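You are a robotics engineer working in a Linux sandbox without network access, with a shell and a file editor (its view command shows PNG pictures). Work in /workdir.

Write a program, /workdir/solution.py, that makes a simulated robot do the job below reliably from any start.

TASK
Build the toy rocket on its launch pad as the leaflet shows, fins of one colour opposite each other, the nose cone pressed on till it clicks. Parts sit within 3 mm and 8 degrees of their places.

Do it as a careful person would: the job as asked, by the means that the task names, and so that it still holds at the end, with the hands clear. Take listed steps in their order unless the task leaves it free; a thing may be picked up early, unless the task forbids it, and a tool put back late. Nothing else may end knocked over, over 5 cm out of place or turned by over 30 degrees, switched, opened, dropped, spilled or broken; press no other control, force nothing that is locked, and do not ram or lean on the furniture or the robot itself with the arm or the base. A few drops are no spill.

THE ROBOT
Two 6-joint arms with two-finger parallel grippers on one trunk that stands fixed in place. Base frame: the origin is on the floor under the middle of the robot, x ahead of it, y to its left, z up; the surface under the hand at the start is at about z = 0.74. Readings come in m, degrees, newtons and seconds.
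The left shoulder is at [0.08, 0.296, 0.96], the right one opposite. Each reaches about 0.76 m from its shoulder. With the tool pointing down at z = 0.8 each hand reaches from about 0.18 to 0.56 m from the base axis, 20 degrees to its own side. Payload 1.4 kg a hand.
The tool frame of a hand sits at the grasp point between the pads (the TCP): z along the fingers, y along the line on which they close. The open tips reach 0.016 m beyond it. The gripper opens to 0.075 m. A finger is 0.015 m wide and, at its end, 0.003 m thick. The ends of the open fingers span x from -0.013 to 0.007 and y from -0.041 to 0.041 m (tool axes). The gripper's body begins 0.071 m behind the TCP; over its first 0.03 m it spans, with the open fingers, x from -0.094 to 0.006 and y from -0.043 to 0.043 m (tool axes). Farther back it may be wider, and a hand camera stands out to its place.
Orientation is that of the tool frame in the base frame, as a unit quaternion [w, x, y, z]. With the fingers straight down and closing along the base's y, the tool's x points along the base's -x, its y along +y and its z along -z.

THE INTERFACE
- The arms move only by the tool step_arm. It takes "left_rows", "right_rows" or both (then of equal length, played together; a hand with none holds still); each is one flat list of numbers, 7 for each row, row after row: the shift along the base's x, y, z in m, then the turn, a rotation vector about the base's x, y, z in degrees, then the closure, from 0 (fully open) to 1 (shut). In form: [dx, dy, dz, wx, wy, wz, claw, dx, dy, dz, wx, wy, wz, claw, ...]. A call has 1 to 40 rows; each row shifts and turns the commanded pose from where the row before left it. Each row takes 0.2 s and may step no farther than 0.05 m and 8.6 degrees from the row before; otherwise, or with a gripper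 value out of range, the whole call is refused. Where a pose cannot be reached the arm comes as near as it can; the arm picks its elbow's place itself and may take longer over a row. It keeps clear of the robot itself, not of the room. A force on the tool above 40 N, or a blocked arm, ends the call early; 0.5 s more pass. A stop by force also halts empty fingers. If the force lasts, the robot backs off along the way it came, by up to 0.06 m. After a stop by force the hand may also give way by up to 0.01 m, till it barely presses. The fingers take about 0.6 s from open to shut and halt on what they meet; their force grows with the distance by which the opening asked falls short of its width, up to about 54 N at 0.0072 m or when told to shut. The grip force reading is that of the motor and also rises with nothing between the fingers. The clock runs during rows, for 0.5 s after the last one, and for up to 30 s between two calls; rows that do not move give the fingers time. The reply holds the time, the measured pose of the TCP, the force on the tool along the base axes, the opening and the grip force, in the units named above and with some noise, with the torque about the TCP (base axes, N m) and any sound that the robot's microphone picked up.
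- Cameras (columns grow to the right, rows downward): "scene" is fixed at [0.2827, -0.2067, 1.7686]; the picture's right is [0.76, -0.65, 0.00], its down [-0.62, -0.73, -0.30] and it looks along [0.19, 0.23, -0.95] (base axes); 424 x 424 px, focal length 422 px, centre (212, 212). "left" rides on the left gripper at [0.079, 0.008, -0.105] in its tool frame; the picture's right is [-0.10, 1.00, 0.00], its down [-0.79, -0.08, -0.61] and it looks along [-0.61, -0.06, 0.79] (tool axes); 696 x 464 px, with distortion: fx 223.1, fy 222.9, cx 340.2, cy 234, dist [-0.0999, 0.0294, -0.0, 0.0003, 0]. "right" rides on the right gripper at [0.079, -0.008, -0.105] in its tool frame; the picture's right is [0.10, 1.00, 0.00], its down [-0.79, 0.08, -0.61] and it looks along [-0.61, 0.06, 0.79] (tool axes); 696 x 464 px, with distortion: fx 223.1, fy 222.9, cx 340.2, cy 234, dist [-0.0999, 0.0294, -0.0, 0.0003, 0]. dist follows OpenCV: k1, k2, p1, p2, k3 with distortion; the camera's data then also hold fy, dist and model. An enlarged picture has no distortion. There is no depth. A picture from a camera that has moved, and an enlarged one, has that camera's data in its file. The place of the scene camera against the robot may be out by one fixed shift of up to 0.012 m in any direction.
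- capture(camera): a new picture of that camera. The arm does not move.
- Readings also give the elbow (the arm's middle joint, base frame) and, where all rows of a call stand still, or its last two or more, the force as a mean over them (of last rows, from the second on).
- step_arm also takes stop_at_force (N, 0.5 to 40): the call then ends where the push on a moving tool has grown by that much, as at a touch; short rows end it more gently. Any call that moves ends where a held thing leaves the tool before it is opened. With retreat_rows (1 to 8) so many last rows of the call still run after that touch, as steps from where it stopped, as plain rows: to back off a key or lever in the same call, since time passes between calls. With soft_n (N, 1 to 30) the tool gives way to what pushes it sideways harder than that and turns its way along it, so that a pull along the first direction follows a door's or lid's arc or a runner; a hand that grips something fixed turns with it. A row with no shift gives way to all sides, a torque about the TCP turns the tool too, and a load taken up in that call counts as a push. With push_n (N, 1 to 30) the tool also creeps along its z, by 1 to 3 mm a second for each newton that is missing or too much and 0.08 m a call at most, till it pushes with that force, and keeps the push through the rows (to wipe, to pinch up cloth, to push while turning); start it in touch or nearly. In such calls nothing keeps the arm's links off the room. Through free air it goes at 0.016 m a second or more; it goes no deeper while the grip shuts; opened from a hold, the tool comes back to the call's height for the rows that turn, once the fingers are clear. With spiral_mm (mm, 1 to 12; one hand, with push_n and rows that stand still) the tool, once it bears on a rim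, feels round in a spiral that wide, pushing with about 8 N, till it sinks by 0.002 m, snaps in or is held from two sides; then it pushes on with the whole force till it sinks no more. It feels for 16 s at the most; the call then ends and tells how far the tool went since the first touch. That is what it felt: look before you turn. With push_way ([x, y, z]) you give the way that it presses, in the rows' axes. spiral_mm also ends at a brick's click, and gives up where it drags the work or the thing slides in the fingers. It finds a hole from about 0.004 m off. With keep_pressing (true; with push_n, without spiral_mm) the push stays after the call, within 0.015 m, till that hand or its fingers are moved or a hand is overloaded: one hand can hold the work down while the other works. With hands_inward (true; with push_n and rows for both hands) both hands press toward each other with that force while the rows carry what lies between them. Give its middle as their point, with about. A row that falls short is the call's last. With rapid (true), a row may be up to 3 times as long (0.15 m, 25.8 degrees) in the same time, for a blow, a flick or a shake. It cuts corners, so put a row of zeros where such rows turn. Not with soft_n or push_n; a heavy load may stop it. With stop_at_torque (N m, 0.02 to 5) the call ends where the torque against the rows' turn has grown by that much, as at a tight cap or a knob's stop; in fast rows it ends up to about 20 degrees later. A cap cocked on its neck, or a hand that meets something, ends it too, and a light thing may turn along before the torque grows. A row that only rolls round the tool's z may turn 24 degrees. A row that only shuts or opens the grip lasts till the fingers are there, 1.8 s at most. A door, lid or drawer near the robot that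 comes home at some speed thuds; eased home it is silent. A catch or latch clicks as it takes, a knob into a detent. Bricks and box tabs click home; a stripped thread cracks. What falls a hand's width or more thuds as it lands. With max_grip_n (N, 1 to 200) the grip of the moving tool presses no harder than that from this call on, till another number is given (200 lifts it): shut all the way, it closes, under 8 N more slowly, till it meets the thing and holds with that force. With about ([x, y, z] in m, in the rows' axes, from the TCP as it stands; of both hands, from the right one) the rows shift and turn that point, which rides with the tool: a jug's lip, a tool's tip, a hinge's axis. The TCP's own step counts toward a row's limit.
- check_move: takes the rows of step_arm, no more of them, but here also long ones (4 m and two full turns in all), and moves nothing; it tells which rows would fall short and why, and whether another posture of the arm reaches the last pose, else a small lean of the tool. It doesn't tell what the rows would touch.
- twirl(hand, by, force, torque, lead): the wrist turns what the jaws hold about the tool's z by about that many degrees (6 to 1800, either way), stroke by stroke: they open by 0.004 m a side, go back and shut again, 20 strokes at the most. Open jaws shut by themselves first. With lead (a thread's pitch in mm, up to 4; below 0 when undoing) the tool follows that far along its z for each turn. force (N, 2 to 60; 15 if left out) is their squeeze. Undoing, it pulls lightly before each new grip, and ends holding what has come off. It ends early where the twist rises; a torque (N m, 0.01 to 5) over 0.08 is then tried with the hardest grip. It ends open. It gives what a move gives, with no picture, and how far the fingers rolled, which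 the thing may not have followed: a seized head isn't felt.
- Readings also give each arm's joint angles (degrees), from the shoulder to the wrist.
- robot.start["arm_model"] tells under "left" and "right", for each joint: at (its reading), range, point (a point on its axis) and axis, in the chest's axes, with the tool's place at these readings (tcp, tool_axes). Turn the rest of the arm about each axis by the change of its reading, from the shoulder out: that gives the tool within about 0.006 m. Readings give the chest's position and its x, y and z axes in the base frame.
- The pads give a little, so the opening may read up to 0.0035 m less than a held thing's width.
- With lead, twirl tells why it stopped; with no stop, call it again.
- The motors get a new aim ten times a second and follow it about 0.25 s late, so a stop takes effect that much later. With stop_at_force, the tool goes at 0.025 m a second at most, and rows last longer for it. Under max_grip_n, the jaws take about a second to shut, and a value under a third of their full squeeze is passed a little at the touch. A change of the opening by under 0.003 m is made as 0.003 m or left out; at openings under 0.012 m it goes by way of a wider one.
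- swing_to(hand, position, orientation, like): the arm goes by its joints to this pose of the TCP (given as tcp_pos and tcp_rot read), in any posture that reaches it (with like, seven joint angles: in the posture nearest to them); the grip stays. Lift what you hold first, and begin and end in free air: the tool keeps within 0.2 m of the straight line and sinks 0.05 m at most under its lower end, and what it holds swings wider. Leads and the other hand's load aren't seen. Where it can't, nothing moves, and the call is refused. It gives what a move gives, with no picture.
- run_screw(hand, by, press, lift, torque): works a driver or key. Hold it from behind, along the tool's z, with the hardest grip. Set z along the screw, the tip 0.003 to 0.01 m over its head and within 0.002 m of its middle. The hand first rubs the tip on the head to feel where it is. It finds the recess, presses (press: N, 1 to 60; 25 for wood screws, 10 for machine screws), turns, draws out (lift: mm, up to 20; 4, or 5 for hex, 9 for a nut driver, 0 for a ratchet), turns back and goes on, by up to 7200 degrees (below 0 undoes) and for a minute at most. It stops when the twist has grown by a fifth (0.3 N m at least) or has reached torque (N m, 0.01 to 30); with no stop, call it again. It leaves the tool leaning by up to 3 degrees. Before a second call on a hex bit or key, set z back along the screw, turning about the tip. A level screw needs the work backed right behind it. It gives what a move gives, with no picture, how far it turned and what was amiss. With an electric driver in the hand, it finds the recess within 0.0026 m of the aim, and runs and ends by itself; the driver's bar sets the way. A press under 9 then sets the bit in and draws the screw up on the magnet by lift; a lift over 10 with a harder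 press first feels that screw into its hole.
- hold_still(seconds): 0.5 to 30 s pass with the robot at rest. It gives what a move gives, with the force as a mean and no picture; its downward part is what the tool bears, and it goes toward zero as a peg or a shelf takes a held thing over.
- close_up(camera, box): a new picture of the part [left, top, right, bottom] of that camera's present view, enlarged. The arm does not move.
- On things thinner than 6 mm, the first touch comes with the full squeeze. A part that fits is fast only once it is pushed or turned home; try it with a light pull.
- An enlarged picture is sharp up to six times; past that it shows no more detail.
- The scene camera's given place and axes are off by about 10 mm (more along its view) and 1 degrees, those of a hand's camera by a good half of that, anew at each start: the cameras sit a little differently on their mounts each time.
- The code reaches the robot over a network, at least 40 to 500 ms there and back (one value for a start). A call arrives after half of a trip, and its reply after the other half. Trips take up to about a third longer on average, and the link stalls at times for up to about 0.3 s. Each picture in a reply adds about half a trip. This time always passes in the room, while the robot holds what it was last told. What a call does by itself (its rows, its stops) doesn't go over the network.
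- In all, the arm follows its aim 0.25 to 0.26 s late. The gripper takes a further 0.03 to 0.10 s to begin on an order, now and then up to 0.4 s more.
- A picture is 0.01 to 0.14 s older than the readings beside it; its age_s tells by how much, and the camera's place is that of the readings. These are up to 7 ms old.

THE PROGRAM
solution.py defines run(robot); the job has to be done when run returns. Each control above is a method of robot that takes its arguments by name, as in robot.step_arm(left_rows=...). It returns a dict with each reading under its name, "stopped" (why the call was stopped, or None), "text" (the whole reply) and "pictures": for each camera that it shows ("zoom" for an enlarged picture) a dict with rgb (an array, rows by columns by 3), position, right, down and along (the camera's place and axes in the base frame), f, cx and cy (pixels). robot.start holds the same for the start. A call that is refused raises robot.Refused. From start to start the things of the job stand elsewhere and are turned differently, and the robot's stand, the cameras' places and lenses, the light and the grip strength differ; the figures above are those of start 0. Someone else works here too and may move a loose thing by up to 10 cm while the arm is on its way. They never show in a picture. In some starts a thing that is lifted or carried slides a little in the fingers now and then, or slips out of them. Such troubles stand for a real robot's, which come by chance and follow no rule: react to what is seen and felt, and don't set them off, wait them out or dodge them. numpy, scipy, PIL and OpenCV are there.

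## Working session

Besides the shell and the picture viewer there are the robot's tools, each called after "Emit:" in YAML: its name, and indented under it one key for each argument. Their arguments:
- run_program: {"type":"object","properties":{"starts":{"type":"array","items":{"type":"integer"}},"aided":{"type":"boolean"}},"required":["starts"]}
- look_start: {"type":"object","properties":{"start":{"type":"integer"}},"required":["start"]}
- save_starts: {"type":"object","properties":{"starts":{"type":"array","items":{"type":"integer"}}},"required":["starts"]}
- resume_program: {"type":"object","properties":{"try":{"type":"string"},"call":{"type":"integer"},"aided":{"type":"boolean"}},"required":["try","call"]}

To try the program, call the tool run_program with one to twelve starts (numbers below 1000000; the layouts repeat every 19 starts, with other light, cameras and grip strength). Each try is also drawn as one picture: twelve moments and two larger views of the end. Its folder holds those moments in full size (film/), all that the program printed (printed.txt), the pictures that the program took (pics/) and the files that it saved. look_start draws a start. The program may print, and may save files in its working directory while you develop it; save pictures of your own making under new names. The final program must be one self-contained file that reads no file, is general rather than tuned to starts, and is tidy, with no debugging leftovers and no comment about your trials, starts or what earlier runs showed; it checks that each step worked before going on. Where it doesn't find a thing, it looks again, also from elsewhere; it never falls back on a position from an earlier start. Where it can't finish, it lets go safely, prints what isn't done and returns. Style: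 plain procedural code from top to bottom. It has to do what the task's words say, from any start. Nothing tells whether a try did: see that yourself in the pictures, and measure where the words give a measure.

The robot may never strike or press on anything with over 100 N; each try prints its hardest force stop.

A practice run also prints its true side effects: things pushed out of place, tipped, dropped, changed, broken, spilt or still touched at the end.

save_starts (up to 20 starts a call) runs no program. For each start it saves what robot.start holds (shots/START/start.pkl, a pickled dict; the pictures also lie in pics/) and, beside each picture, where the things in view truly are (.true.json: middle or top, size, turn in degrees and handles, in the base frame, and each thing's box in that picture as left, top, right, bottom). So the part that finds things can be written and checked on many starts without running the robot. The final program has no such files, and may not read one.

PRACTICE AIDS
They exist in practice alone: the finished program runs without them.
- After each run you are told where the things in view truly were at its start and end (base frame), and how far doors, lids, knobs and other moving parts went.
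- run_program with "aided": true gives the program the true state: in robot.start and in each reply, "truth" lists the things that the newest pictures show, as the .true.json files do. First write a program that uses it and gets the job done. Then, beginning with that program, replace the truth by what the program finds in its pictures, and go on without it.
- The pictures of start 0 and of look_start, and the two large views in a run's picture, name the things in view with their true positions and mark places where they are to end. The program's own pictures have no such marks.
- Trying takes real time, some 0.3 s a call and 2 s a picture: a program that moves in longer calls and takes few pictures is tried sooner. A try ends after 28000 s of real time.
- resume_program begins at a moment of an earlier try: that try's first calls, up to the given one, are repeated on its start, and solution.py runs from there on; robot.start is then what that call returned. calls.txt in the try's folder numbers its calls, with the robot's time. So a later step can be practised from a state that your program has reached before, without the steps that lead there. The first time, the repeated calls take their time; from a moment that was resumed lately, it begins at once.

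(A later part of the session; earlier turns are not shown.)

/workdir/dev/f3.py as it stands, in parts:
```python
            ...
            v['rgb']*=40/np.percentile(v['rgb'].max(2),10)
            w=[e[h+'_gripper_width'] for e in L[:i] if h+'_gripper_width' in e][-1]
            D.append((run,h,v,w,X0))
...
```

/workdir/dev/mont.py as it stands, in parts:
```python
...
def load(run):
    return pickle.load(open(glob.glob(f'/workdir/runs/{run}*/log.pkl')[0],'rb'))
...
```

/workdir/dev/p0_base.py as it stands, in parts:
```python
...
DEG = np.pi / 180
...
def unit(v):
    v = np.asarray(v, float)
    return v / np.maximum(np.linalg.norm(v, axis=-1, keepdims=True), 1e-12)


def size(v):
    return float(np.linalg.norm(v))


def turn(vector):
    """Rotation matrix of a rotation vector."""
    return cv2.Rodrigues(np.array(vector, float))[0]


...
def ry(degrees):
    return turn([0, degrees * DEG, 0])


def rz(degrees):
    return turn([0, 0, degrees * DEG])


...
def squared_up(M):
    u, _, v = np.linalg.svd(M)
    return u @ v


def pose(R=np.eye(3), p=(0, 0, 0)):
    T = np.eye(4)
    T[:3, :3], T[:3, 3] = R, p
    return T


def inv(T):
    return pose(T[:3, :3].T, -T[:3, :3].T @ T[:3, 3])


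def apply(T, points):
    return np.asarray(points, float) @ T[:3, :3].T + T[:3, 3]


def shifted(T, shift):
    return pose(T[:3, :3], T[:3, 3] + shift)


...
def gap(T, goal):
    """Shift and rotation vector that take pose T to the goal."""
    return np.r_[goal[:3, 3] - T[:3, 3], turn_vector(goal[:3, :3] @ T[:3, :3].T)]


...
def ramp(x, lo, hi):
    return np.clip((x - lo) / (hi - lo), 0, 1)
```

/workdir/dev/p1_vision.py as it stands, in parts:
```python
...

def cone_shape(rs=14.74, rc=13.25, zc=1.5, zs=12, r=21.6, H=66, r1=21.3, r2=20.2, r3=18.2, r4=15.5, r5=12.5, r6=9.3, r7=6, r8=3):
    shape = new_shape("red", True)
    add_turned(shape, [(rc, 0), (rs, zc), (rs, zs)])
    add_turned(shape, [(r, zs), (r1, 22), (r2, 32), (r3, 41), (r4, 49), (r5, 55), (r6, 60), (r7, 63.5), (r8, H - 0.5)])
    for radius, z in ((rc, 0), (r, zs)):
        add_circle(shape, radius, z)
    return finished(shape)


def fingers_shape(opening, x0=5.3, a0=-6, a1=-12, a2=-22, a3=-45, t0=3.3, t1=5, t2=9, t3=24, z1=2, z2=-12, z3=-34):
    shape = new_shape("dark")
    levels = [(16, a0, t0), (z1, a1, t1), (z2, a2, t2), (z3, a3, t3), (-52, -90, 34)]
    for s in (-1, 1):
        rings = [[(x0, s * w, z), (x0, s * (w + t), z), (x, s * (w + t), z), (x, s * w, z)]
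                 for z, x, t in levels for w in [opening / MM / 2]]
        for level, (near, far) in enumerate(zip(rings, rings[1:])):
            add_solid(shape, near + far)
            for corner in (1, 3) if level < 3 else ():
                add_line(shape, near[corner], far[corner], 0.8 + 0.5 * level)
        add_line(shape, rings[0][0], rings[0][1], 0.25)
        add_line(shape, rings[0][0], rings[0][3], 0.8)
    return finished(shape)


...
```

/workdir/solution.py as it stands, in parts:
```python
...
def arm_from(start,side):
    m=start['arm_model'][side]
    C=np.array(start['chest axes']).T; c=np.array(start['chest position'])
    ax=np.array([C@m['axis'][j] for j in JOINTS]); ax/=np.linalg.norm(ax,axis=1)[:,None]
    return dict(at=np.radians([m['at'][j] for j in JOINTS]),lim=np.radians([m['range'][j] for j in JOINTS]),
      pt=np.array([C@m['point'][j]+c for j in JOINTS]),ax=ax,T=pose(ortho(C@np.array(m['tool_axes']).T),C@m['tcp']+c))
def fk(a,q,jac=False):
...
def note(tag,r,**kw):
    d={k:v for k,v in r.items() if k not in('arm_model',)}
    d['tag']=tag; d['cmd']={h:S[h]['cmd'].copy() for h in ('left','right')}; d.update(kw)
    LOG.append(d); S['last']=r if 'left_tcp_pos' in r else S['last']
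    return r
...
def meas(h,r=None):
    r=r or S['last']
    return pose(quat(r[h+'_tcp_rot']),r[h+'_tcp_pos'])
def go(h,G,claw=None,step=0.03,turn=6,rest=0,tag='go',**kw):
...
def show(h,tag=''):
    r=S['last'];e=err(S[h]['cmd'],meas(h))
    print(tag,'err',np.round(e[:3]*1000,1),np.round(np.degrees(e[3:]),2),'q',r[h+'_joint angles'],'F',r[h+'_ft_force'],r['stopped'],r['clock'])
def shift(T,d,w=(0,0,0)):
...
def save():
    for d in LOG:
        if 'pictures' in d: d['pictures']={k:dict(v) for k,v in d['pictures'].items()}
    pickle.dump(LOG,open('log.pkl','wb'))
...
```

View /workdir/dev/a.png

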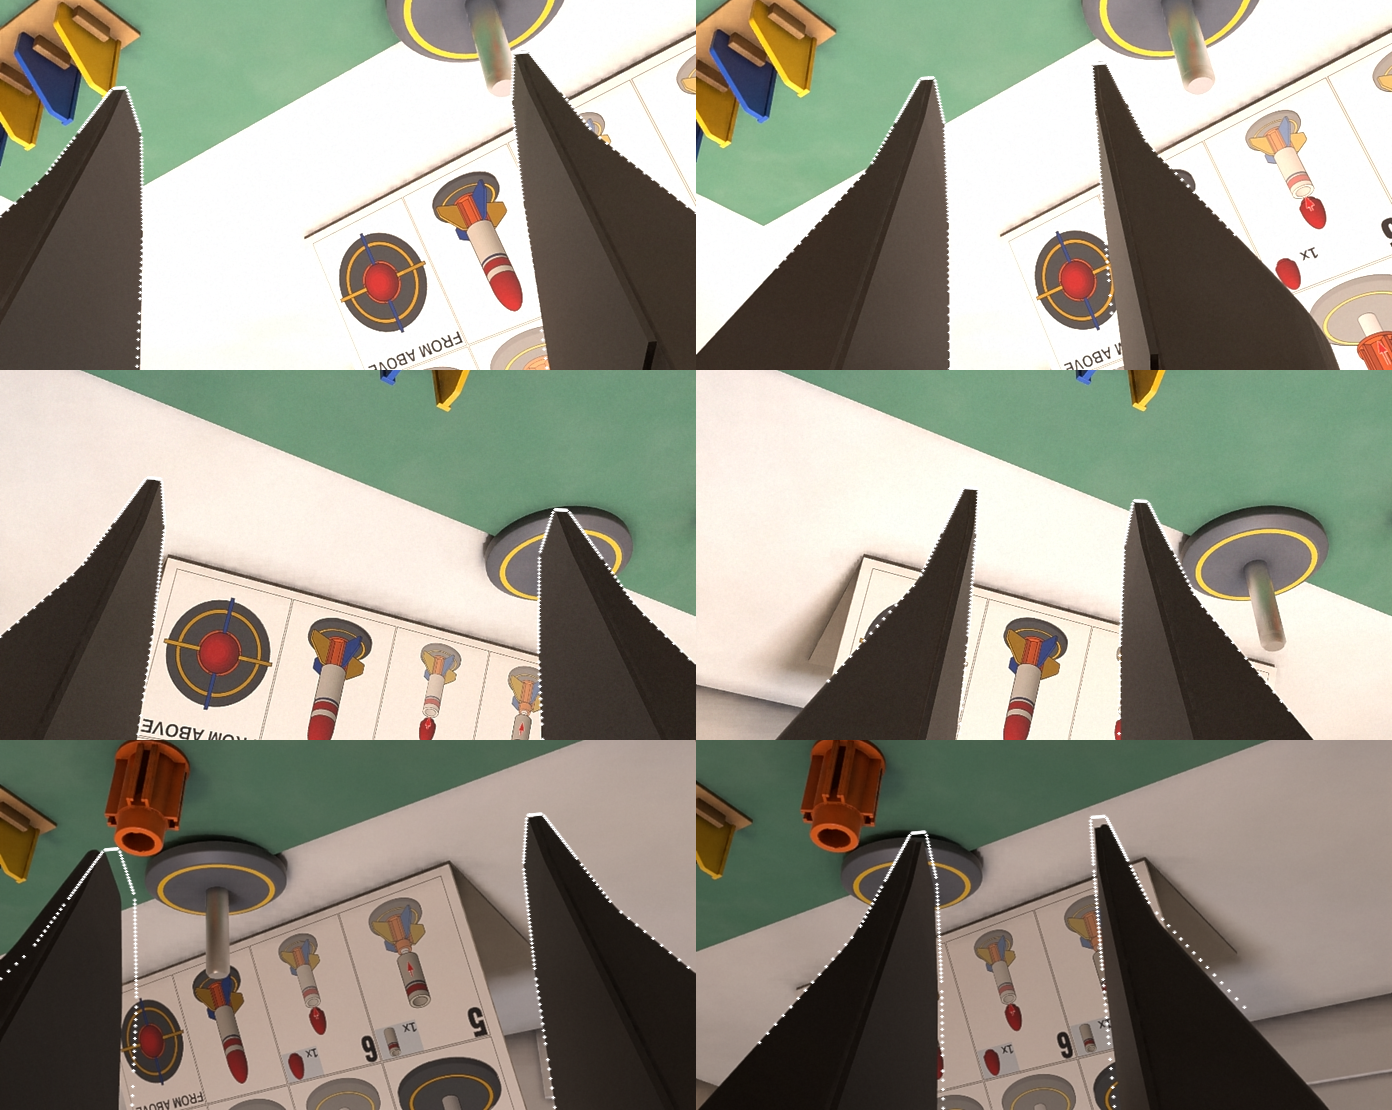

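```bash
cd /workdir/dev && python3 - <<'E'
s=open('p1_vision.py').read()
s=s.replace("x0=5.3, a0=-6, a1=-12, a2=-22, a3=-45, t0=3.3, t1=5, t2=9, t3=24, z1=2, z2=-12, z3=-34","x0=5.3, a0=-5.9, a1=-19.4, a2=-26.9, a3=-41.5, t0=2.8, t1=5.5, t2=7.6, t3=17.6, z1=0.8, z2=-11.5, z3=-35.3")
s=s.replace("rs=14.74, rc=13.25, zc=1.5, zs=12, r=21.6, H=66, r1=21.3, r2=20.2, r3=18.2, r4=15.5, r5=12.5, r6=9.3, r7=6, r8=3","rs=14.5, rc=13.0, zc=1.5, zs=11.9, r=21.1, H=66.3, r1=21.15, r2=20.35, r3=18.45, r4=15.85, r5=13.0, r6=9.45, r7=5.3, r8=2.1")
open('p1_vision.py','w').write(s)
E
cat > p2_arm.py <<'E'
from p1_vision import *


# ---------------------------------------------------------------- the arms

JOINTS = [0, 1, 3, 4, 5, 6]
SLACK = np.array([0.45, 1.25, 1.2, 1.1, 0.6, 0.6]) * DEG


def hand_turn(yaw, lean):
    """The tool pointing down, then leaning its tips towards the heading yaw."""
    return rz(yaw) @ ry(-lean) @ np.diag([-1.0, 1.0, -1.0])


def read_pose(reply, side):
    w, x, y, z = reply[side + "_tcp_rot"]
    return pose(Rotation.from_quat([x, y, z, w]).as_matrix(), reply[side + "_tcp_pos"])


def camera_pose(picture):
    return pose(squared_up(np.c_[picture["right"], picture["down"], picture["along"]]), picture["position"])


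def new_arm(robot, side):
    start = robot.start
    chest = pose(squared_up(np.array(start["chest axes"]).T), start["chest position"])
    model = start["arm_model"][side]
    at, limits, points, axes = (np.array([model[key][j] for j in JOINTS], float) for key in ("at", "range", "point", "axis"))
    told_mount = inv(read_pose(start, side)) @ camera_pose(start["pictures"][side])
    arm = dict(robot=robot, side=side, at=at * DEG, limits=limits * DEG, points=apply(chest, points),
               axes=unit(axes @ chest[:3, :3].T), tool=chest @ pose(squared_up(np.array(model["tool_axes"]).T), model["tcp"]),
               lens=start["pictures"][side], told_mount=told_mount, mount=told_mount, errors=np.zeros(12),
               claw=0.0, slack=np.array([-SLACK, SLACK]))
    take_reading(arm, start)
    arm["aim"] = arm["q"]
    return arm


def chain(arm, q):
    """The tool's pose at these joint angles, its rates of motion, and the joints' places."""
    T, points, axes = np.eye(4), np.zeros((6, 3)), np.zeros((6, 3))
    for j, (point, axis) in enumerate(zip(arm["points"], arm["axes"])):
        points[j], axes[j] = T[:3, :3] @ point + T[:3, 3], T[:3, :3] @ axis
        R = turn(axis * (q[j] - arm["at"][j]))
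        T = T @ pose(R, point - R @ point)
    T = T @ arm["tool"]
    return T, np.vstack([np.cross(axes, T[:3, 3] - points).T, axes.T]), points


def solve_chain(arm, goal, q):
    """Joint angles near q that reach the goal, or None."""
    weight = np.array([1, 1, 1, 0.2, 0.2, 0.2])
    for _ in range(25):
        T, J, _ = chain(arm, q)
        miss, J = gap(T, goal) * weight, J * weight[:, None]
        if size(miss) < 2e-6:
            return q
        step = np.linalg.solve(J.T @ J + 1e-5 * np.eye(6), J.T @ miss)
        q = q + step * min(1, 0.5 / np.abs(step).max())
    return None


def tool_pose(arm, q=None):
    """Where the tool truly is at these joint readings."""
    return chain(arm, (arm["q"] if q is None else q) + arm["errors"][:6])[0]


def joints_for(arm, goal, near=None):
    """The joint readings that truly put the tool at the goal, or None."""
    q = solve_chain(arm, goal, (arm["q"] if near is None else near) + arm["errors"][:6])
    return None if q is None else q - arm["errors"][:6]


def take_reading(arm, reply):
    side = arm["side"]
    q = np.array(reply[side + "_joint angles"])[JOINTS] * DEG
    T, J, _ = chain(arm, q)
    weight = np.repeat([1 / 5e-5, 1 / 7e-4], 3)
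    J, miss = J * weight[:, None], gap(T, read_pose(reply, side)) * weight
    arm["q"] = q + np.linalg.solve(J.T @ J + np.eye(6) / 6e-4 ** 2, J.T @ miss)
    arm["width"], arm["reply"] = reply[side + "_gripper_width"], reply


def play(arm, aims, **options):
    """Commands these joint angles, one row each."""
    rows, last = [], chain(arm, arm["aim"])[0]
    for aim in aims:
        T = chain(arm, aim)[0]
        step = gap(last, T) / [1, 1, 1, DEG, DEG, DEG]
        count = int(max(size(step[:3]) / 0.049, size(step[3:]) / 8.5)) + 1
        rows += [[*(step / count), arm["claw"]]] * count
        last = T
    for first in range(0, len(rows), 40):
        flat = [float(x) for row in rows[first:first + 40] for x in row]
        reply = arm["robot"].step_arm(**{arm["side"] + "_rows": flat}, **options)
        take_reading(arm, reply)
        if reply["stopped"]:
            break
    arm["aim"] = aims[-1]
    return reply


def follow(arm, path, rest=1):
    """Takes the joints along the path. Each is aimed ahead by the slack that its friction needs."""
    aims, last, lead = [], arm["q"], arm["slack"].mean(0)
    for q in path:
        moved = np.abs(q - last) > 0.06 * DEG
        lead = np.where(moved, np.where(q > last, arm["slack"][1], arm["slack"][0]), lead)
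        last = np.where(moved, q, last)
        aims.append(last + lead)
    return play(arm, aims + aims[-1:] * rest)


def eased(count):
    return (1 - np.cos(np.arange(1, count + 1) / count * np.pi)) / 2


def swing(arm, q, pace=5):
    return follow(arm, [arm["q"] + s * (q - arm["q"]) for s in eased(int(np.abs(q - arm["q"]).max() / DEG / pace) + 3)])
E
cat > build.py <<'E'
import sys,re
final='--final' in sys.argv
out=[]
for f in [a for a in sys.argv[1:] if not a.startswith('--')]:
    s=open('/workdir/dev/'+f).read()
    s=re.sub(r'^from (p\d_\w+|dbg) import \*\n','',s,flags=re.M)
    if final: s=''.join(l for l in s.splitlines(True) if not l.rstrip().endswith('# DEV'))
    out.append(s.strip('\n')+'\n')
open('/workdir/solution.py','w').write('\n\n'.join(out))
E
cat > x1.py <<'E'
import pickle
np.set_printoptions(precision=2,suppress=True,linewidth=200)
OUT=[]
def say(*a): OUT.append(' '.join(str(x) for x in a));open('out.txt','w').write('\n'.join(OUT)+'\n')
def run(robot):
    a=new_arm(robot,'right');rng=np.random.default_rng(1);D=[]
    G=pose(hand_turn(40,33),[0.37,-0.05,0.90]);q0=joints_for(a,G)
    G1=shifted(G,[0,0,.05]);swing(a,joints_for(a,G1))
    say(robot.check_move(right_rows=[0,0,0.01,0,0,0,0])['text'])
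    r=robot.swing_to(hand='right',position=list(G[:3,3]),orientation=list(np.roll(Rotation.from_matrix(G[:3,:3]).as_quat(),1)));say(r['text']);take_reading(a,r);a['aim']=q0
    say('after swing_to',(a['aim']-a['q'])/DEG)
    for k in range(24):
        amp=[6,2,.6][k%3];q=q0+rng.uniform(-1,1,6)*amp*DEG*[1,.6,.6,1,1,1];qa=a['q']
        swing(a,q,2);say(k,'move',(q-qa)/DEG,'lead',(a['aim']-a['q'])/DEG,'err',(a['q']-q)/DEG,(gap(tool_pose(a,q),tool_pose(a))[:3]*1e3));D.append((qa,q,a['aim'],a['q']))
        if k%2:
            qa=a['q'];play(a,[a['aim']]*10);say('    creep',(a['q']-qa)/DEG)
        qa=a['q'];play(a,[a['q']]*3);say('    relax',(a['q']-qa)/DEG)
    # single joint small steps
    for j in range(6):
        for d in(.1,.1,.1,.1,.2,.2,.4,-.1,-.1,-.1,-.2,-.2,-.4):
            qa=a['q'];q=qa.copy();q[j]+=d*DEG;follow(a,[q],2);say('J',j+1,d,'got',(a['q']-qa)/DEG)
    pickle.dump(D,open('d.pkl','wb'))
E
python3 build.py p0_base.py p1_vision.py p2_arm.py x1.py && python3 -c "import ast;ast.parse(open('/workdir/solution.py').read())"
```

```text
(no output)
```

Emit:
run_program:
  starts: [0,9]

```text
start 0: the program ran to its end; ended at 198 s after 141 calls; force stops 0; side effects: none; picture: runs/008_start0/film.png
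truly, at the start (base frame, m): launch pad middle [0.506, 0.139, 0.791], turned -101.0 degrees; fin hub middle [0.334, 0.049, 0.782], turned 176.0 degrees; yellow rocket fin middle [0.432, -0.074, 0.775], turned 178.0 degrees; blue rocket fin middle [0.431, -0.11, 0.775], turned 178.0 degrees; yellow rocket fin middle [0.43, -0.146, 0.775], turned 178.0 degrees; blue rocket fin middle [0.428, -0.182, 0.775], turned 178.0 degrees; rocket body tube middle [0.505, 0.363, 0.796], turned -22.0 degrees; nose cone middle [0.331, 0.306, 0.769], turned -128.0 degrees; green project board middle [0.426, 0.062, 0.744], turned -92.0 degrees; fin holder middle [0.429, -0.128, 0.756], turned -92.0 degrees
truly, at the end (base frame, m): launch pad middle [0.506, 0.139, 0.791], turned -101.0 degrees; fin hub middle [0.334, 0.049, 0.782], turned 176.0 degrees; yellow rocket fin middle [0.432, -0.074, 0.775], turned 178.0 degrees; blue rocket fin middle [0.431, -0.11, 0.775], turned 178.0 degrees; yellow rocket fin middle [0.43, -0.146, 0.775], turned 178.0 degrees; blue rocket fin middle [0.428, -0.182, 0.775], turned 178.0 degrees; rocket body tube middle [0.505, 0.363, 0.796], turned -22.0 degrees; nose cone middle [0.331, 0.306, 0.769], turned -128.0 degrees; fin holder middle [0.429, -0.128, 0.756], turned -92.0 degrees; green project board middle [0.426, 0.062, 0.744], turned -92.0 degrees; rocket leaflet middle [0.772, -0.054, 0.873], turned -73.0 degrees

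start 9: the program ran to its end; ended at 228 s after 141 calls; force stops 0; side effects: none; picture: runs/008_start9/film.png
truly, at the start (base frame, m): launch pad middle [0.488, 0.15, 0.791], turned 74.0 degrees; fin hub middle [0.273, 0.14, 0.782], turned 32.0 degrees; yellow rocket fin middle [0.359, -0.047, 0.775], turned 180.0 degrees; blue rocket fin middle [0.359, -0.083, 0.775], turned 180.0 degrees; yellow rocket fin middle [0.359, -0.119, 0.775], turned 180.0 degrees; blue rocket fin middle [0.359, -0.155, 0.775], turned 180.0 degrees; rocket body tube middle [0.413, 0.491, 0.761], turned -3.0 degrees; nose cone middle [0.382, 0.233, 0.769], turned -55.0 degrees; fin holder middle [0.357, -0.101, 0.756], turned -90.0 degrees; green project board middle [0.347, 0.089, 0.744], turned -90.0 degrees
truly, at the end (base frame, m): launch pad middle [0.488, 0.15, 0.791], turned 74.0 degrees; fin hub middle [0.273, 0.14, 0.782], turned 32.0 degrees; yellow rocket fin middle [0.359, -0.047, 0.775], turned 180.0 degrees; blue rocket fin middle [0.359, -0.083, 0.775], turned 180.0 degrees; yellow rocket fin middle [0.359, -0.119, 0.775], turned 180.0 degrees; blue rocket fin middle [0.359, -0.155, 0.775], turned 180.0 degrees; rocket body tube middle [0.413, 0.491, 0.761], turned -3.0 degrees; nose cone middle [0.382, 0.233, 0.769], turned -55.0 degrees; fin holder middle [0.357, -0.101, 0.756], turned -90.0 degrees; green project board middle [0.347, 0.089, 0.744], turned -90.0 degrees; rocket leaflet middle [0.731, 0.107, 0.873], turned -86.0 degrees
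```

```bash
cd /workdir && cut -c1-260 runs/008_start0/out.txt | head -75; echo; grep '^J' runs/008_start0/out.txt | awk '{gsub(/[\[\]]/,"");j=$2;printf "%s%s:%s", (j!=p?"\nJ" j " ":" "),$3,$(4+j);p=j}'; grep '^J' runs/008_start9/out.txt | awk '{gsub(/[\[\]]/,"");j=$2;printf "%s%s:%s", (j!=p?"\nJ" j " ":" "),$3,$(4+j);p=j}'; echo; grep move runs/008_start9/out.txt | cut -c1-200 | head -12
```

```text
every row is in reach
clock: 4.7
left_tcp_pos: [0.3157, 0.2389, 1.003]
left_tcp_rot: [0.003, 0.002, 1.0, 0.003]
left_ft_force: [0.4, 0.4, 0.4]
left_wrist_torque: [0.0, -0.01, 0.0]
left_gripper_width: 0.0749
left_finger_force: 0.0
left_joint angles: [11.7, 7.3, 0.0, 91.6, 80.9, 90.4, 11.5]
left_elbow: [0.113, 0.289, 1.2219]
right_tcp_pos: [0.3632, -0.0538, 0.9039]
right_tcp_rot: [0.253, -0.329, 0.905, 0.095]
right_ft_force: [0.6, 0.0, 0.5]
right_wrist_torque: [0.01, 0.06, 0.0]
right_gripper_width: 0.0749
right_finger_force: 0.0
right_joint angles: [38.7, 10.2, 0.0, 113.9, 24.6, 89.0, -1.0]
right_elbow: [0.1118, -0.2582, 1.2202]
chest position: [0.0, -0.0, 0.9599]
chest axes: [[1.0, 0.0, 0.0], [0.0, 1.0, 0.0], [0.0, 0.0, 1.0]]
after swing_to [-0.04  0.72  0.74 -3.15  0.3  -0.11]
0 move [ 0.1   3.96 -1.82  2.23 -1.96 -1.03] lead [ 0.37  1.09 -1.35  1.01 -0.57 -0.41] err [ 0.06  0.16  0.15  0.09 -0.03 -0.19] [-1.37 -0.64 -1.94]
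    relax [-0.09  0.19 -0.33  0.17  0.05 -0.04]
1 move [ 1.2  -3.81  2.86 -7.53  3.25  1.3 ] lead [ 0.33 -1.12  0.64 -1.06  0.42  0.39] err [ 0.12 -0.13  0.56 -0.04  0.18  0.21] [-2.43 -1.44 -2.28]
    creep [ 0.03 -0.05  0.1  -0.1   0.04  0.  ]
    relax [-0.05  0.08 -0.04  0.07 -0.04 -0.07]
2 move [-1.61  0.53 -0.88  1.9  -1.63 -0.42] lead [-0.47  0.97 -1.33  1.16 -0.62 -0.69] err [ 0.02  0.28  0.13 -0.06  0.02  0.09] [-0.75 -0.4  -2.55]
    relax [ 0.13 -0.06  0.07 -0.05  0.13  0.03]
3 move [-3.5  -2.14  1.75 -2.47  0.12  5.76] lead [-0.41 -1.15  0.75 -1.08  0.51  0.53] err [-0.04 -0.1   0.45 -0.02  0.05  0.07] [-1.67 -1.6  -1.93]
    creep [-0.02  0.    0.    0.05  0.04  0.15]
    relax [ 0.07  0.05 -0.   -0.01 -0.1  -0.11]
4 move [ 5.4   2.3  -2.15  1.72 -1.17 -4.  ] lead [ 0.31  0.97 -1.3   1.12 -0.76 -0.58] err [ 0.14  0.28  0.1  -0.02  0.16 -0.02] [-0.93 -0.13 -2.43]
    relax [-0.11 -0.06  0.02 -0.03  0.04 -0.07]
5 move [-1.86 -1.04 -0.12  1.28  1.3  -1.29] lead [-0.36 -1.14 -1.22  1.15  0.46 -0.68] err [-0.09 -0.11  0.06 -0.05  0.14  0.08] [ 0.6  -0.74  0.5 ]
    creep [-0.02 -0.03 -0.07  0.07  0.12 -0.02]
    relax [ 0.03  0.07  0.01 -0.04 -0.08  0.04]
6 move [-5.47  0.55 -0.38 -5.57  1.38  3.64] lead [-0.18  0.72 -1.19 -0.99  0.92  0.79] err [-0.27  0.48  0.03 -0.11 -0.32 -0.19] [ 0.49 -1.08 -3.31]
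    relax [ 0.08 -0.05  0.01  0.01  0.13  0.11]
7 move [ 6.08 -1.22  1.07  5.39 -1.47 -3.14] lead [ 0.28 -0.95  0.56  1.1  -0.66 -0.88] err [ 0.17 -0.3   0.64 -0.    0.06  0.28] [-3.28 -1.12 -1.64]
    creep [ 0.02 -0.02  0.06  0.01 -0.02 -0.03]
    relax [-0.05  0.08 -0.02 -0.04  0.14  0.05]
8 move [-0.94  1.06 -1.36  0.33 -0.6  -0.95] lead [-0.38  0.99 -1.36  1.18 -0.48 -0.72] err [-0.07  0.26  0.16 -0.08 -0.12  0.12] [-0.62 -0.6  -2.48]
    relax [ 0.07 -0.02 -0.01  0.01  0.01 -0.04]
9 move [-3.27 -3.48  2.27  4.07  4.99 -0.78] lead [-0.21 -1.01  0.81  0.96  0.75 -0.49] err [-0.24 -0.24  0.39  0.14 -0.15 -0.11] [-1.41 -2.45 -0.9 ]
    creep [ 0.03 -0.01  0.02  0.16  0.23  0.  ]
    relax [ 0.02  0.03  0.01 -0.03 -0.11  0.02]
10 move [ 2.99  2.05 -2.63 -3.73 -3.15 -0.45] lead [ 0.34  0.84 -0.95 -1.41 -0.52 -0.45] err [ 0.11  0.41 -0.25  0.31 -0.08 -0.15] [-0.73  0.54 -1.76]
    relax [-0.16  0.03  0.02 -0.22  0.05  0.03]
11 move [ 0.61  0.85  0.1  -0.41 -1.74  0.97] lead [ 0.33  0.99  0.66 -0.8  -0.51  0.58] err [ 0.12  0.26  0.52 -0.3  -0.09  0.02] [-2.26 -0.39 -4.12]
    creep [ 0.01  0.01  0.07 -0.07 -0.1   0.07]
    relax [-0.11 -0.02 -0.05  0.08  0.02 -0.11]
12 move [ 5.06 -0.91 -0.11 -5.97  2.66  5.07] lead [ 0.45 -1.16 -1.2  -1.07  0.5   0.65] err [ 0.   -0.09  0.04 -0.03  0.1  -0.05] [ 0.21 -0.24  0.47]
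    relax [-0.21  0.13 -0.04 -0.07 -0.02 -0.12]
13 move [-3.22  1.44 -0.26  4.79 -1.09 -6.01] lead [-0.22  1.2  -1.36  1.12 -0.22 -0.56] err [-0.23  0.05  0.16 -0.02 -0.38 -0.04] [-0.32 -0.98 -1.19]
    creep [ 0.    0.06 -0.07  0.02  0.04 -0.12]
    relax [ 0.04 -0.09  0.08 -0.09  0.02  0.03]
14 move [-0.72 -1.26 -0.32  0.71 -0.91  1.06] lead [-0.25 -1.17 -1.43  1.15 -0.55  0.86] err [-0.2  -0.08  0.23 -0.05 -0.05 -0.26] [ 0.14 -1.72 -0.69]
    relax [ 0.01  0.07 -0.1   0.02  0.05 -0.05]
15 move [ 2.08 -1.99 -1.1  -5.49 -2.71 -0.42] lead [ 0.47 -1.18 -1.11 -1.33 -0.55 -0.32] err [-0.02 -0.07 -0.09  0.23 -0.05 -0.24] [-0.1  -0.36  0.61]
    creep [ 0.04 -0.02 -0.07  0.   -0.11 -0.13]
    relax [-0.21  0.07  0.01  0.    0.08  0.02]
16 move [-3.68  2.66  0.61  6.6   3.55  1.03] lead [-0.12  0.94  0.61  1.24  0.85  0.66] err [-0.33  0.31  0.55 -0.14 -0.25 -0.06] [-1.35 -3.   -4.88]
    relax [ 0.03 -0.03 -0.01 -0.03 -0.1  -0.02]
17 move [ 2.32 -0.5  -0.02 -0.93 -0.22 -0.  ] lead [ 0.51 -0.94 -0.05 -0.9  -0.12 -0.04] err [-0.06 -0.31  0.08 -0.2  -0.45  0.04] [-0.06  1.15  1.98]
    creep [ 0.03 -0.01  0.   -0.11 -0.03  0.02]
    relax [-0.12  0.05 -0.03  0.07  0.1  -0.02]
18 move [ 5.66 -1.67 -2.03 -4.7  -2.58  3.47] lead [ 0.39 -1.38 -1.2  -1.01 -0.5   0.8 ] err [ 0.06  0.13 -0.   -0.09 -0.1  -0.2 ] [-0.21  0.6  -0.67]
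    relax [-0.07  0.03  0.08 -0.03  0.12  0.02]
19 move [-5.15  0.8   1.37  4.93  3.55 -3.15] lead [-0.43  1.02  0.37  1.4   0.39 -0.66] err [-0.02  0.23  0.83 -0.3   0.21  0.06] [-2.31 -2.84 -5.8 ]
    creep [-0.03  0.03  0.04  0.01  0.02 -0.  ]
    relax [ 0.07 -0.07  0.01  0.01 -0.12  0.09]
20 move [-0.7   0.95 -0.42  0.43 -0.84 -0.13] lead [-0.22  1.17 -1.42  0.94 -0.27 -0.34] err [-0.23  0.08  0.22  0.16 -0.33 -0.23] [-1.05 -1.85 -2.05]
    relax [ 0.07 -0.05  0.02 -0.02 -0.02  0.03]
21 move [-4.63 -2.41 -1.96 -2.22 -1.84  1.28] lead [-0.28 -1.05 -1.12 -1.1  -0.55  0.87] err [-0.17 -0.2  -0.08  0.   -0.05 -0.27] [ 1.16 -0.76  1.87]
    creep [-0.01 -0.01 -0.11  0.02 -0.05  0.12]


J1 0.1:0.3 0.1:0.05 0.1:0.04 0.1:0.04 0.2:0.24 0.2:0.16 0.4:0.57 -0.1:-0.31 -0.1:-0.25 -0.1:-0.19 -0.2:-0.39 -0.2:-0.21 -0.4:-0.57
J2 0.1:0.55 0.1:0.13 0.1:0.46 0.1:0.66 0.2:0.7 0.2:0.58 0.4:0.61 -0.1:-0.15 -0.1:0.01 -0.1:0.03 -0.2:-0.39 -0.2:-0.06 -0.4:-0.5
J3 0.1:0.97 0.1:0.47 0.1:0.56 0.1:0.47 0.2:0.72 0.2:0.41 0.4:0.81 -0.1:-0.62 -0.1:-0.47 -0.1:-0.42 -0.2:-0.63 -0.2:-0.6 -0.4:-0.45
J4 0.1:0.34 0.1:0.16 0.1:0. 0.1:0.02 0.2:0. 0.2:0.01 0.4:0.81 -0.1:-0.03 -0.1:-0.05 -0.1:0. -0.2:-0. -0.2:0.01 -0.4:-0.64
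J5 0.1:0.11 0.1:-0.01 0.1:0. 0.1:-0. 0.2:0. 0.2:0. 0.4:0.57 -0.1:-0.2 -0.1:-0.01 -0.1:0. -0.2:-0.07 -0.2:-0.04 -0.4:-0.65
J6 0.1:0.09 0.1:-0.01 0.1:0. 0.1:0. 0.2:-0. 0.2:0.04 0.4:0.49 -0.1:-0.07 -0.1:0. -0.1:0. -0.2:-0.12 -0.2:0. -0.4:-0.54
J1 0.1:0.27 0.1:0.16 0.1:0.13 0.1:0.16 0.2:0.29 0.2:0.34 0.4:0.43 -0.1:-0.36 -0.1:-0.2 -0.1:-0.14 -0.2:-0.15 -0.2:-0.13 -0.4:-0.26
J2 0.1:0.11 0.1:0.56 0.1:0.64 0.1:0.6 0.2:0.67 0.2:0.74 0.4:0.63 -0.1:-0.11 -0.1:-0.01 -0.1:-0.01 -0.2:-0.26 -0.2:-0.22 -0.4:-0.37
J3 0.1:0.62 0.1:0.72 0.1:0.61 0.1:0.7 0.2:0.51 0.2:0.46 0.4:0.71 -0.1:-0.41 -0.1:-0.21 -0.1:-0.29 -0.2:-0.54 -0.2:-0.46 -0.4:-0.36
J4 0.1:0.13 0.1:0.2 0.1:0.28 0.1:0.25 0.2:0.39 0.2:0.12 0.4:0.67 -0.1:-0.27 -0.1:-0.29 -0.1:-0.22 -0.2:-0. -0.2:-0.05 -0.4:-0.71
J5 0.1:0.09 0.1:-0.02 0.1:-0. 0.1:0. 0.2:0.01 0.2:0. 0.4:0.46 -0.1:-0.22 -0.1:0.01 -0.1:0. -0.2:0. -0.2:-0. -0.4:-0.1
J6 0.1:0.14 0.1:0. 0.1:0.13 0.1:0.08 0.2:0.09 0.2:-0. 0.4:0.72 -0.1:-0.27 -0.1:-0.23 -0.1:-0.1 -0.2:-0.22 -0.2:-0.25 -0.4:-0.72
0 move [-0.    4.07 -1.89  2.53 -2.35 -0.79] lead [-0.12  1.02 -1.3   1.   -0.78 -0.64] err [0.12 0.23 0.1  0.1  0.18 0.04] [-1.2  -0.56 -2.12]
1 move [ 1.03 -3.67  2.65 -7.53  3.1   0.96] lead [ 0.51 -1.17  0.68 -0.96  0.57  0.45] err [-0.06 -0.08  0.52 -0.14  0.03  0.15] [-1.46 -1.74 -2.26]
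2 move [-1.31  0.52 -0.9   2.14 -1.34 -0.33] lead [-0.48  0.78 -0.98  0.94 -0.8  -0.24] err [ 0.03  0.47 -0.22  0.16  0.2  -0.31] [ 0.42 -0.41 -2.13]
3 move [-3.47 -2.34  2.17 -2.74 -0.08  6.08] lead [-0.45 -1.24  0.97 -1.03 -0.56  0.5 ] err [-0.   -0.01  0.23 -0.07 -0.03  0.1 ] [-0.88 -0.42 -1.13]
4 move [ 5.28  2.28 -2.    1.76 -1.17 -4.04] lead [ 0.34  0.82 -0.86  0.68 -0.88 -0.68] err [ 0.11  0.43 -0.34  0.42  0.28  0.08] [-0.15 -0.13 -1.63]
5 move [-1.88 -1.22  0.35  0.77  1.16 -1.46] lead [-0.32 -1.22  0.95  0.84  0.69 -0.33] err [-0.13 -0.03  0.25  0.26 -0.09 -0.27] [-1.36 -2.14 -1.65]
6 move [-5.45  0.41 -0.63 -5.84  1.65  3.96] lead [-0.44  0.9  -1.17 -0.9   0.57  0.64] err [-0.01  0.31  0.03 -0.2   0.03 -0.04] [ 0.36  0.02 -1.97]
7 move [ 5.73 -1.07  1.12  5.4  -1.56 -3.17] lead [ 0.27 -1.16  0.8   0.79 -0.77 -0.67] err [ 0.18 -0.09  0.4   0.31  0.17  0.07] [-3.12 -1.53 -2.22]
8 move [-0.93  0.87 -1.18 -0.03 -0.64 -0.59] lead [-0.44  1.09 -1.22  0.1  -0.62 -0.49] err [-0.01  0.16  0.02 -0.07  0.02 -0.11] [ 0.14 -0.2  -1.06]
9 move [-3.38 -3.38  2.44  4.01  4.83 -0.59] lead [-0.76 -1.35  1.13  0.62  0.33 -0.65] err [0.31 0.1  0.07 0.48 0.27 0.11] [-2.7  -0.36 -1.6 ]
10 move [ 2.41  1.83 -2.44 -3.91 -3.36 -0.65] lead [ 0.36  0.74 -0.87 -1.1  -0.93 -0.57] err [ 0.09  0.51 -0.33  0.    0.33 -0.03] [ 1.21  0.51 -1.45]
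11 move [ 0.5   0.81  0.23 -0.44 -2.14  0.8 ] lead [ 0.33  0.94  0.63 -0.69 -1.02  0.36] err [ 0.12  0.31  0.54 -0.41  0.42  0.24] [-1.28 -1.3  -4.46]
```

```bash
cd /workdir && grep -E '^J (1|5) ' runs/008_start0/out.txt; cat dev/e3.py dev/e4.py; head -c 3000 runs/006_start0/out.txt
```

```text
J 1 0.1 got [ 0.3   0.   -0.   -0.02 -0.01  0.02]
J 1 0.1 got [ 0.05 -0.    0.    0.01  0.02 -0.03]
J 1 0.1 got [ 0.04  0.   -0.   -0.   -0.01  0.02]
J 1 0.1 got [ 0.04 -0.01  0.01  0.01  0.03  0.02]
J 1 0.2 got [ 0.24 -0.02  0.01 -0.   -0.02  0.04]
J 1 0.2 got [ 0.16  0.02 -0.01  0.02  0.02  0.01]
J 1 0.4 got [ 0.57 -0.04  0.03  0.02  0.   -0.03]
J 1 -0.1 got [-0.31  0.07 -0.04 -0.04  0.   -0.08]
J 1 -0.1 got [-0.25 -0.03  0.05 -0.    0.    0.05]
J 1 -0.1 got [-0.19  0.   -0.01 -0.01 -0.02  0.03]
J 1 -0.2 got [-0.39  0.01 -0.01  0.   -0.01 -0.06]
J 1 -0.2 got [-0.21  0.01 -0.01  0.01  0.02 -0.03]
J 1 -0.4 got [-0.57 -0.    0.02 -0.01 -0.01  0.03]
J 5 0.1 got [ 0.05 -0.02  0.02 -0.01  0.11  0.01]
J 5 0.1 got [-0.09 -0.02  0.02 -0.02 -0.01 -0.04]
J 5 0.1 got [0. 0. 0. 0. 0. 0.]
J 5 0.1 got [ 0.02  0.01 -0.01 -0.01 -0.    0.01]
J 5 0.2 got [0. 0. 0. 0. 0. 0.]
J 5 0.2 got [0. 0. 0. 0. 0. 0.]
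J 5 0.4 got [0.09 0.01 0.02 0.01 0.57 0.03]
J 5 -0.1 got [ 0.01 -0.    0.    0.02 -0.2  -0.02]
J 5 -0.1 got [ 0.05 -0.   -0.01 -0.01 -0.01 -0.04]
J 5 -0.1 got [0. 0. 0. 0. 0. 0.]
J 5 -0.2 got [ 0.04  0.02 -0.02  0.01 -0.07  0.02]
J 5 -0.2 got [-0.02  0.01 -0.   -0.02 -0.04 -0.  ]
J 5 -0.4 got [-0.09 -0.02 -0.02  0.03 -0.65  0.02]
def run(robot):
    init(robot);h='right';np.set_printoptions(precision=2,suppress=True,linewidth=200)
    a=arm_from(robot.start,h);rng=np.random.default_rng(0)
    G0=pose(tool(45,25),[0.34,0.0,0.87])
    hop(h,G0)
    for name,amps,rep in (('fast',np.linspace(1.5,0.2,12),1),('slow',np.linspace(1.2,0.2,10),2),('fast24',np.linspace(1.5,0.1,28),1),('slow18',np.linspace(1.0,0.1,18),2)):
        for i in range(7):
            G=shift(G0,rng.uniform(-.003,.003,3),rng.uniform(-1,1,3));q,_=ik(a,G,qread(h))
            Ts=[]
            for k,A in enumerate(amps): Ts+=[fk(a,q+(-1)**k*np.radians(A)*np.array([1,1,-1,1,1,1]))]*rep
            play(h,Ts+[G,G]);e=err(G,meas(h))
            say(name,'err',e[:3]*1000,np.degrees(e[3:]),'dq',np.degrees(ik(a,meas(h),q)[0]-q),'fk',err(meas(h),fk(a,qread(h)))[:3]*1000)
    hop(h,pose(tool(0,0),[0.3,-0.3,0.95]))
    h='left'
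    P=np.array([0.506-.008,0.139+.008,0.81])
    hop(h,pose(tool(-20,20),P),0.92);cap(h,'pre')
    go(h,S[h]['cmd'],claw=1,rest=3);cap(h,'grip');say(S['last']['text'])
    go(h,shift(S[h]['cmd'],[0,0,.04]),rest=4);cap(h,'up');say(S['last']['text'],err(S[h]['cmd'],meas(h)))
    go(h,pose(tool(-60,20),P+[-0.07,-0.08,0.04]),rest=3)
    go(h,shift(S[h]['cmd'],[0,0,-.04]),step=0.005,rest=3);say(S['last']['text'])
    go(h,S[h]['cmd'],claw=0,rest=3)
    go(h,shift(S[h]['cmd'],[0,0,.1]));cap(h,'after')
    save()
def run(robot):
    init(robot);h='right';np.set_printoptions(precision=2,suppress=True,linewidth=200)
    a=arm_from(robot.start,h);rng=np.random.default_rng(0)
    G0=pose(tool(45,25),[0.33,-0.03,0.87])
    hop(h,G0);q0,_=ik(a,G0,qread(h));sg=np.array([1,1,-1,1,1,1]);rec=[];x=0
    for step,n in((.15,20),(-.15,36),(.5,10),(-.5,10),(1,5),(-1,5),(.3,16)):
        for i in range(n):
            x+=step;q=q0+np.radians(x)*sg;play(h,[fk(a,q)]);rec.append(np.r_[x,np.degrees(qfine(a,h)-q0)*sg])
    np.save('ramp.npy',rec)
    for step in(0.001,0.003,0.008):
        for i in range(7):
            G=shift(G0,[*(rng.uniform(-.002,.002,2) if i>2 else (0,0)),0])
            go(h,shift(G,[0,0,0.03]));go(h,G,step=step,rest=1);e=err(G,meas(h))
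            say(step,'err',e[:3]*1000,np.degrees(e[3:]),'dq',np.degrees(qfine(a,h)-ik(a,G,q0)[0]))
0.001 err [0.5 2.1 9.6] [ 0.6  -0.87 -0.39] dq [ 0.29 -1.18 -0.59  0.82  0.43  0.56]
0.001 err [0.9 2.2 8. ] [ 0.56 -0.77 -0.38] dq [ 0.24 -0.95 -0.5   0.53  0.38  0.5 ]
0.001 err [0.7 1.3 7. ] [ 0.55 -0.75 -0.42] dq [ 0.18 -0.95 -0.28  0.41  0.4   0.48]
0.001 err [0.45 1.32 6.4 ] [ 0.47 -0.78 -0.55] dq [ 0.2  -0.98 -0.07  0.15  0.41  0.56]
0.001 err [1.04 0.63 5.  ] [ 0.56 -0.77 -0.38] dq [ 0.06 -0.9   0.18 -0.22  0.33  0.37]
0.001 err [1.45 0.85 5.1 ] [ 0.6  -0.87 -0.39] dq [ 0.04 -0.85  0.11 -0.25  0.31  0.33]
0.001 err [1.17 0.58 3.8 ] [ 0.7  -0.83 -0.37] dq [ 0.02 -0.83  0.41 -0.59  0.27  0.32]
0.003 err [0.7 0.6 3.4] [ 0.64 -0.74 -0.25] dq [ 0.08 -0.81  0.48 -0.61  0.28  0.33]
0.003 err [1.1 1.4 3.7] [ 0.66 -0.73 -0.36] dq [ 0.1  -0.62  0.13 -0.4   0.27  0.39]
0.003 err [1.1 0.2 4.8] [ 0.55 -0.75 -0.42] dq [-0.   -0.91  0.24 -0.25  0.29  0.3 ]
0.003 err [1.53 0.66 4.5 ] [ 0.6  -0.63 -0.25] dq [-0.03 -0.73  0.08 -0.23  0.2   0.2 ]
0.003 err [-0.36  0.89  4.6 ] [ 0.44 -0.79 -0.45] dq [ 0.28 -1.    0.41 -0.31  0.48  0.54]
0.003 err [-0.13  1.07  5.3 ] [ 0.57 -0.74 -0.53] dq [ 0.25 -1.    0.24 -0.14  0.44  0.58]
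0.003 err [0.78 0.5  5.3 ] [ 0.47 -0.78 -0.55] dq [ 0.09 -0.9   0.09 -0.02  0.41  0.45]
0.008 err [0.3 0.2 4.7] [ 0.34 -0.59 -0.32] dq [ 0.09 -0.88  0.17  0.    0.3   0.24]
0.008 err [0.2 0.  4.4] [ 0.39 -0.72 -0.29] dq [ 0.09 -0.91  0.29 -0.12  0.32  0.21]
0.008 err [0.5 0.1 4.8] [ 0.35 -0.61 -0.28] dq [ 0.07 -0.89  0.16 -0.    0.31  0.21]
0.008 err [ 0.55 -0.17  4.7 ] [ 0.36 -0.58 -0.43] dq [ 0.04 -0.85  0.12  0.07  0.35  0.33]
0.008 err [2.   0.41 5.  ] [ 0.4  -0.69 -0.44] dq [-0.07 -0.68 -0.15  0.05  0.29  0.19]
0.008 err [1.19 0.1  5.8 ] [ 0.49 -0.67 -0.27] dq [-0.03 -0.95  0.01  0.1   0.25  0.15]
0.008 err [0.62 0.41 4.7 ] [ 0.34 -0.59 -0.32] dq [ 0.07 -0.78  0.03  0.06  0.29  0.24]
```

```bash
cd /workdir && python3 -c "
import numpy as np
np.set_printoptions(precision=2,suppress=True,linewidth=200,threshold=9999)
r=np.load('runs/006_start0/ramp.npy');print(r[:76])"
```

```text
[[ 0.15 -0.28 -0.93  0.5   0.94 -0.62 -0.4 ]
 [ 0.3  -0.27 -0.9   0.51  0.92 -0.62 -0.39]
 [ 0.45 -0.01 -0.63  0.49  0.93 -0.28 -0.18]
 [ 0.6   0.09 -0.45  0.48  0.93 -0.1  -0.03]
 [ 0.75  0.24 -0.43  0.5   0.91 -0.1   0.1 ]
 [ 0.9   0.58 -0.12  0.49  0.92  0.3   0.32]
 [ 1.05  0.59 -0.11  0.49  0.92  0.37  0.38]
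 [ 1.2   0.76 -0.12  0.5   0.92  0.4   0.5 ]
 [ 1.35  1.07  0.12  0.46  0.92  0.73  0.67]
 [ 1.5   1.08  0.14  0.48  0.94  0.8   0.73]
 [ 1.65  1.08  0.15  0.5   0.92  0.8   0.73]
 [ 1.8   1.41  0.53  0.5   0.92  1.17  1.02]
 [ 1.95  1.42  0.71  0.63  1.05  1.2   1.2 ]
 [ 2.1   1.46  0.74  0.69  1.19  1.25  1.31]
 [ 2.25  1.77  0.89  0.82  1.39  1.61  1.61]
 [ 2.4   1.9   1.03  0.86  1.44  1.67  1.77]
 [ 2.55  2.06  1.14  0.93  1.44  1.76  1.9 ]
 [ 2.7   2.38  1.39  1.48  1.89  2.11  2.13]
 [ 2.85  2.36  1.64  1.52  1.93  2.1   2.18]
 [ 3.    2.55  1.65  1.51  1.93  2.16  2.32]
 [ 2.85  2.57  1.66  1.56  1.96  2.19  2.32]
 [ 2.7   2.57  1.66  1.58  2.06  2.17  2.33]
 [ 2.55  2.53  1.66  1.59  2.13  2.15  2.31]
 [ 2.4   2.42  1.64  1.61  2.15  2.18  2.33]
 [ 2.25  2.29  1.64  1.59  2.12  2.14  2.31]
 [ 2.1   2.21  1.65  1.61  2.13  2.07  2.25]
 [ 1.95  2.21  1.65  1.61  2.13  2.07  2.25]
 [ 1.8   2.12  1.59  1.6   2.17  2.05  2.2 ]
 [ 1.65  2.12  1.6   1.61  2.16  2.05  2.2 ]
 [ 1.5   1.98  1.63  1.63  2.15  2.09  2.18]
 [ 1.35  1.45  1.64  1.61  2.11  1.61  1.78]
 [ 1.2   1.44  1.62  1.58  2.12  1.55  1.79]
 [ 1.05  1.3   1.6   1.58  2.13  1.48  1.68]
 [ 0.9   1.18  1.59  1.57  2.14  1.41  1.57]
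 [ 0.75  0.87  1.56  1.14  1.65  1.    1.28]
 [ 0.6   0.85  1.6   1.18  1.41  1.03  1.21]
 [ 0.45  0.81  1.54  1.04  1.3   0.99  1.02]
 [ 0.3   0.8   1.49  0.98  1.22  1.    0.91]
 [ 0.15  0.48  1.28  0.93  1.18  0.49  0.58]
 [ 0.    0.34  1.28  0.93  1.18  0.39  0.48]
 [-0.15  0.28  0.7   0.21  0.71  0.32  0.27]
 [-0.3   0.18  0.68  0.19  0.41  0.31  0.17]
 [-0.45  0.11  0.68  0.18  0.42  0.29  0.09]
 [-0.6  -0.28  0.66  0.2   0.48 -0.21 -0.14]
 [-0.75 -0.39  0.67  0.21  0.51 -0.31 -0.3 ]
 [-0.9  -0.53  0.31 -0.19  0.01 -0.41 -0.42]
 [-1.05 -0.62  0.16 -0.21 -0.05 -0.37 -0.58]
 [-1.2  -0.99 -0.07 -0.54 -0.17 -0.85 -0.82]
 [-1.35 -1.01 -0.12 -0.61 -0.29 -1.   -0.82]
 [-1.5  -1.05 -0.49 -0.77 -0.46 -1.09 -0.96]
 [-1.65 -1.1  -0.57 -0.78 -0.6  -1.11 -1.08]
 [-1.8  -1.19 -0.74 -0.91 -0.55 -1.19 -1.12]
 [-1.95 -1.46 -0.8  -0.97 -0.6  -1.29 -1.41]
 [-2.1  -1.88 -1.16 -1.62 -1.13 -1.82 -1.6 ]
 [-2.25 -1.94 -1.21 -1.65 -1.27 -1.89 -1.79]
 [-2.4  -2.03 -1.27 -1.68 -1.28 -1.9  -1.82]
 [-1.9  -1.97 -1.27 -1.69 -1.28 -1.91 -1.86]
 [-1.4  -1.72 -1.22 -1.68 -1.3  -1.78 -1.77]
 [-0.9  -1.2  -1.23 -1.67 -1.29 -1.41 -1.42]
 [-0.4  -0.7  -1.23 -1.67 -1.26 -1.   -1.  ]
 [ 0.1  -0.23 -1.21 -1.66 -1.2  -0.62 -0.54]
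 [ 0.6   0.14 -0.96 -1.2  -0.76 -0.1  -0.2 ]
 [ 1.1   0.8  -0.26 -0.38 -0.01  0.37  0.3 ]
 [ 1.6   1.35  0.18 -0.19  0.22  1.02  1.1 ]
 [ 2.1   1.8   0.73  0.52  1.03  1.48  1.63]
 [ 2.6   2.35  1.07  0.98  1.52  2.01  2.06]
 [ 2.1   2.2   1.1   1.02  1.58  1.99  2.17]
 [ 1.6   2.04  1.12  1.06  1.56  2.    2.09]
 [ 1.1   1.58  1.11  1.06  1.53  1.78  2.07]
 [ 0.6   1.08  1.12  1.05  1.52  1.26  1.67]
 [ 0.1   0.78  1.02  0.71  1.15  0.87  0.79]
 [-0.4   0.09  0.5   0.13  0.71  0.33  0.36]
 [-0.9  -0.5  -0.06 -0.54  0.04 -0.28 -0.1 ]
 [-1.4  -1.03 -0.48 -0.66 -0.27 -0.91 -0.4 ]
 [-1.9  -1.53 -0.92 -1.32 -0.96 -1.42 -1.36]
 [-2.4  -1.82 -1.51 -1.71 -1.16 -1.59 -1.6 ]]
```

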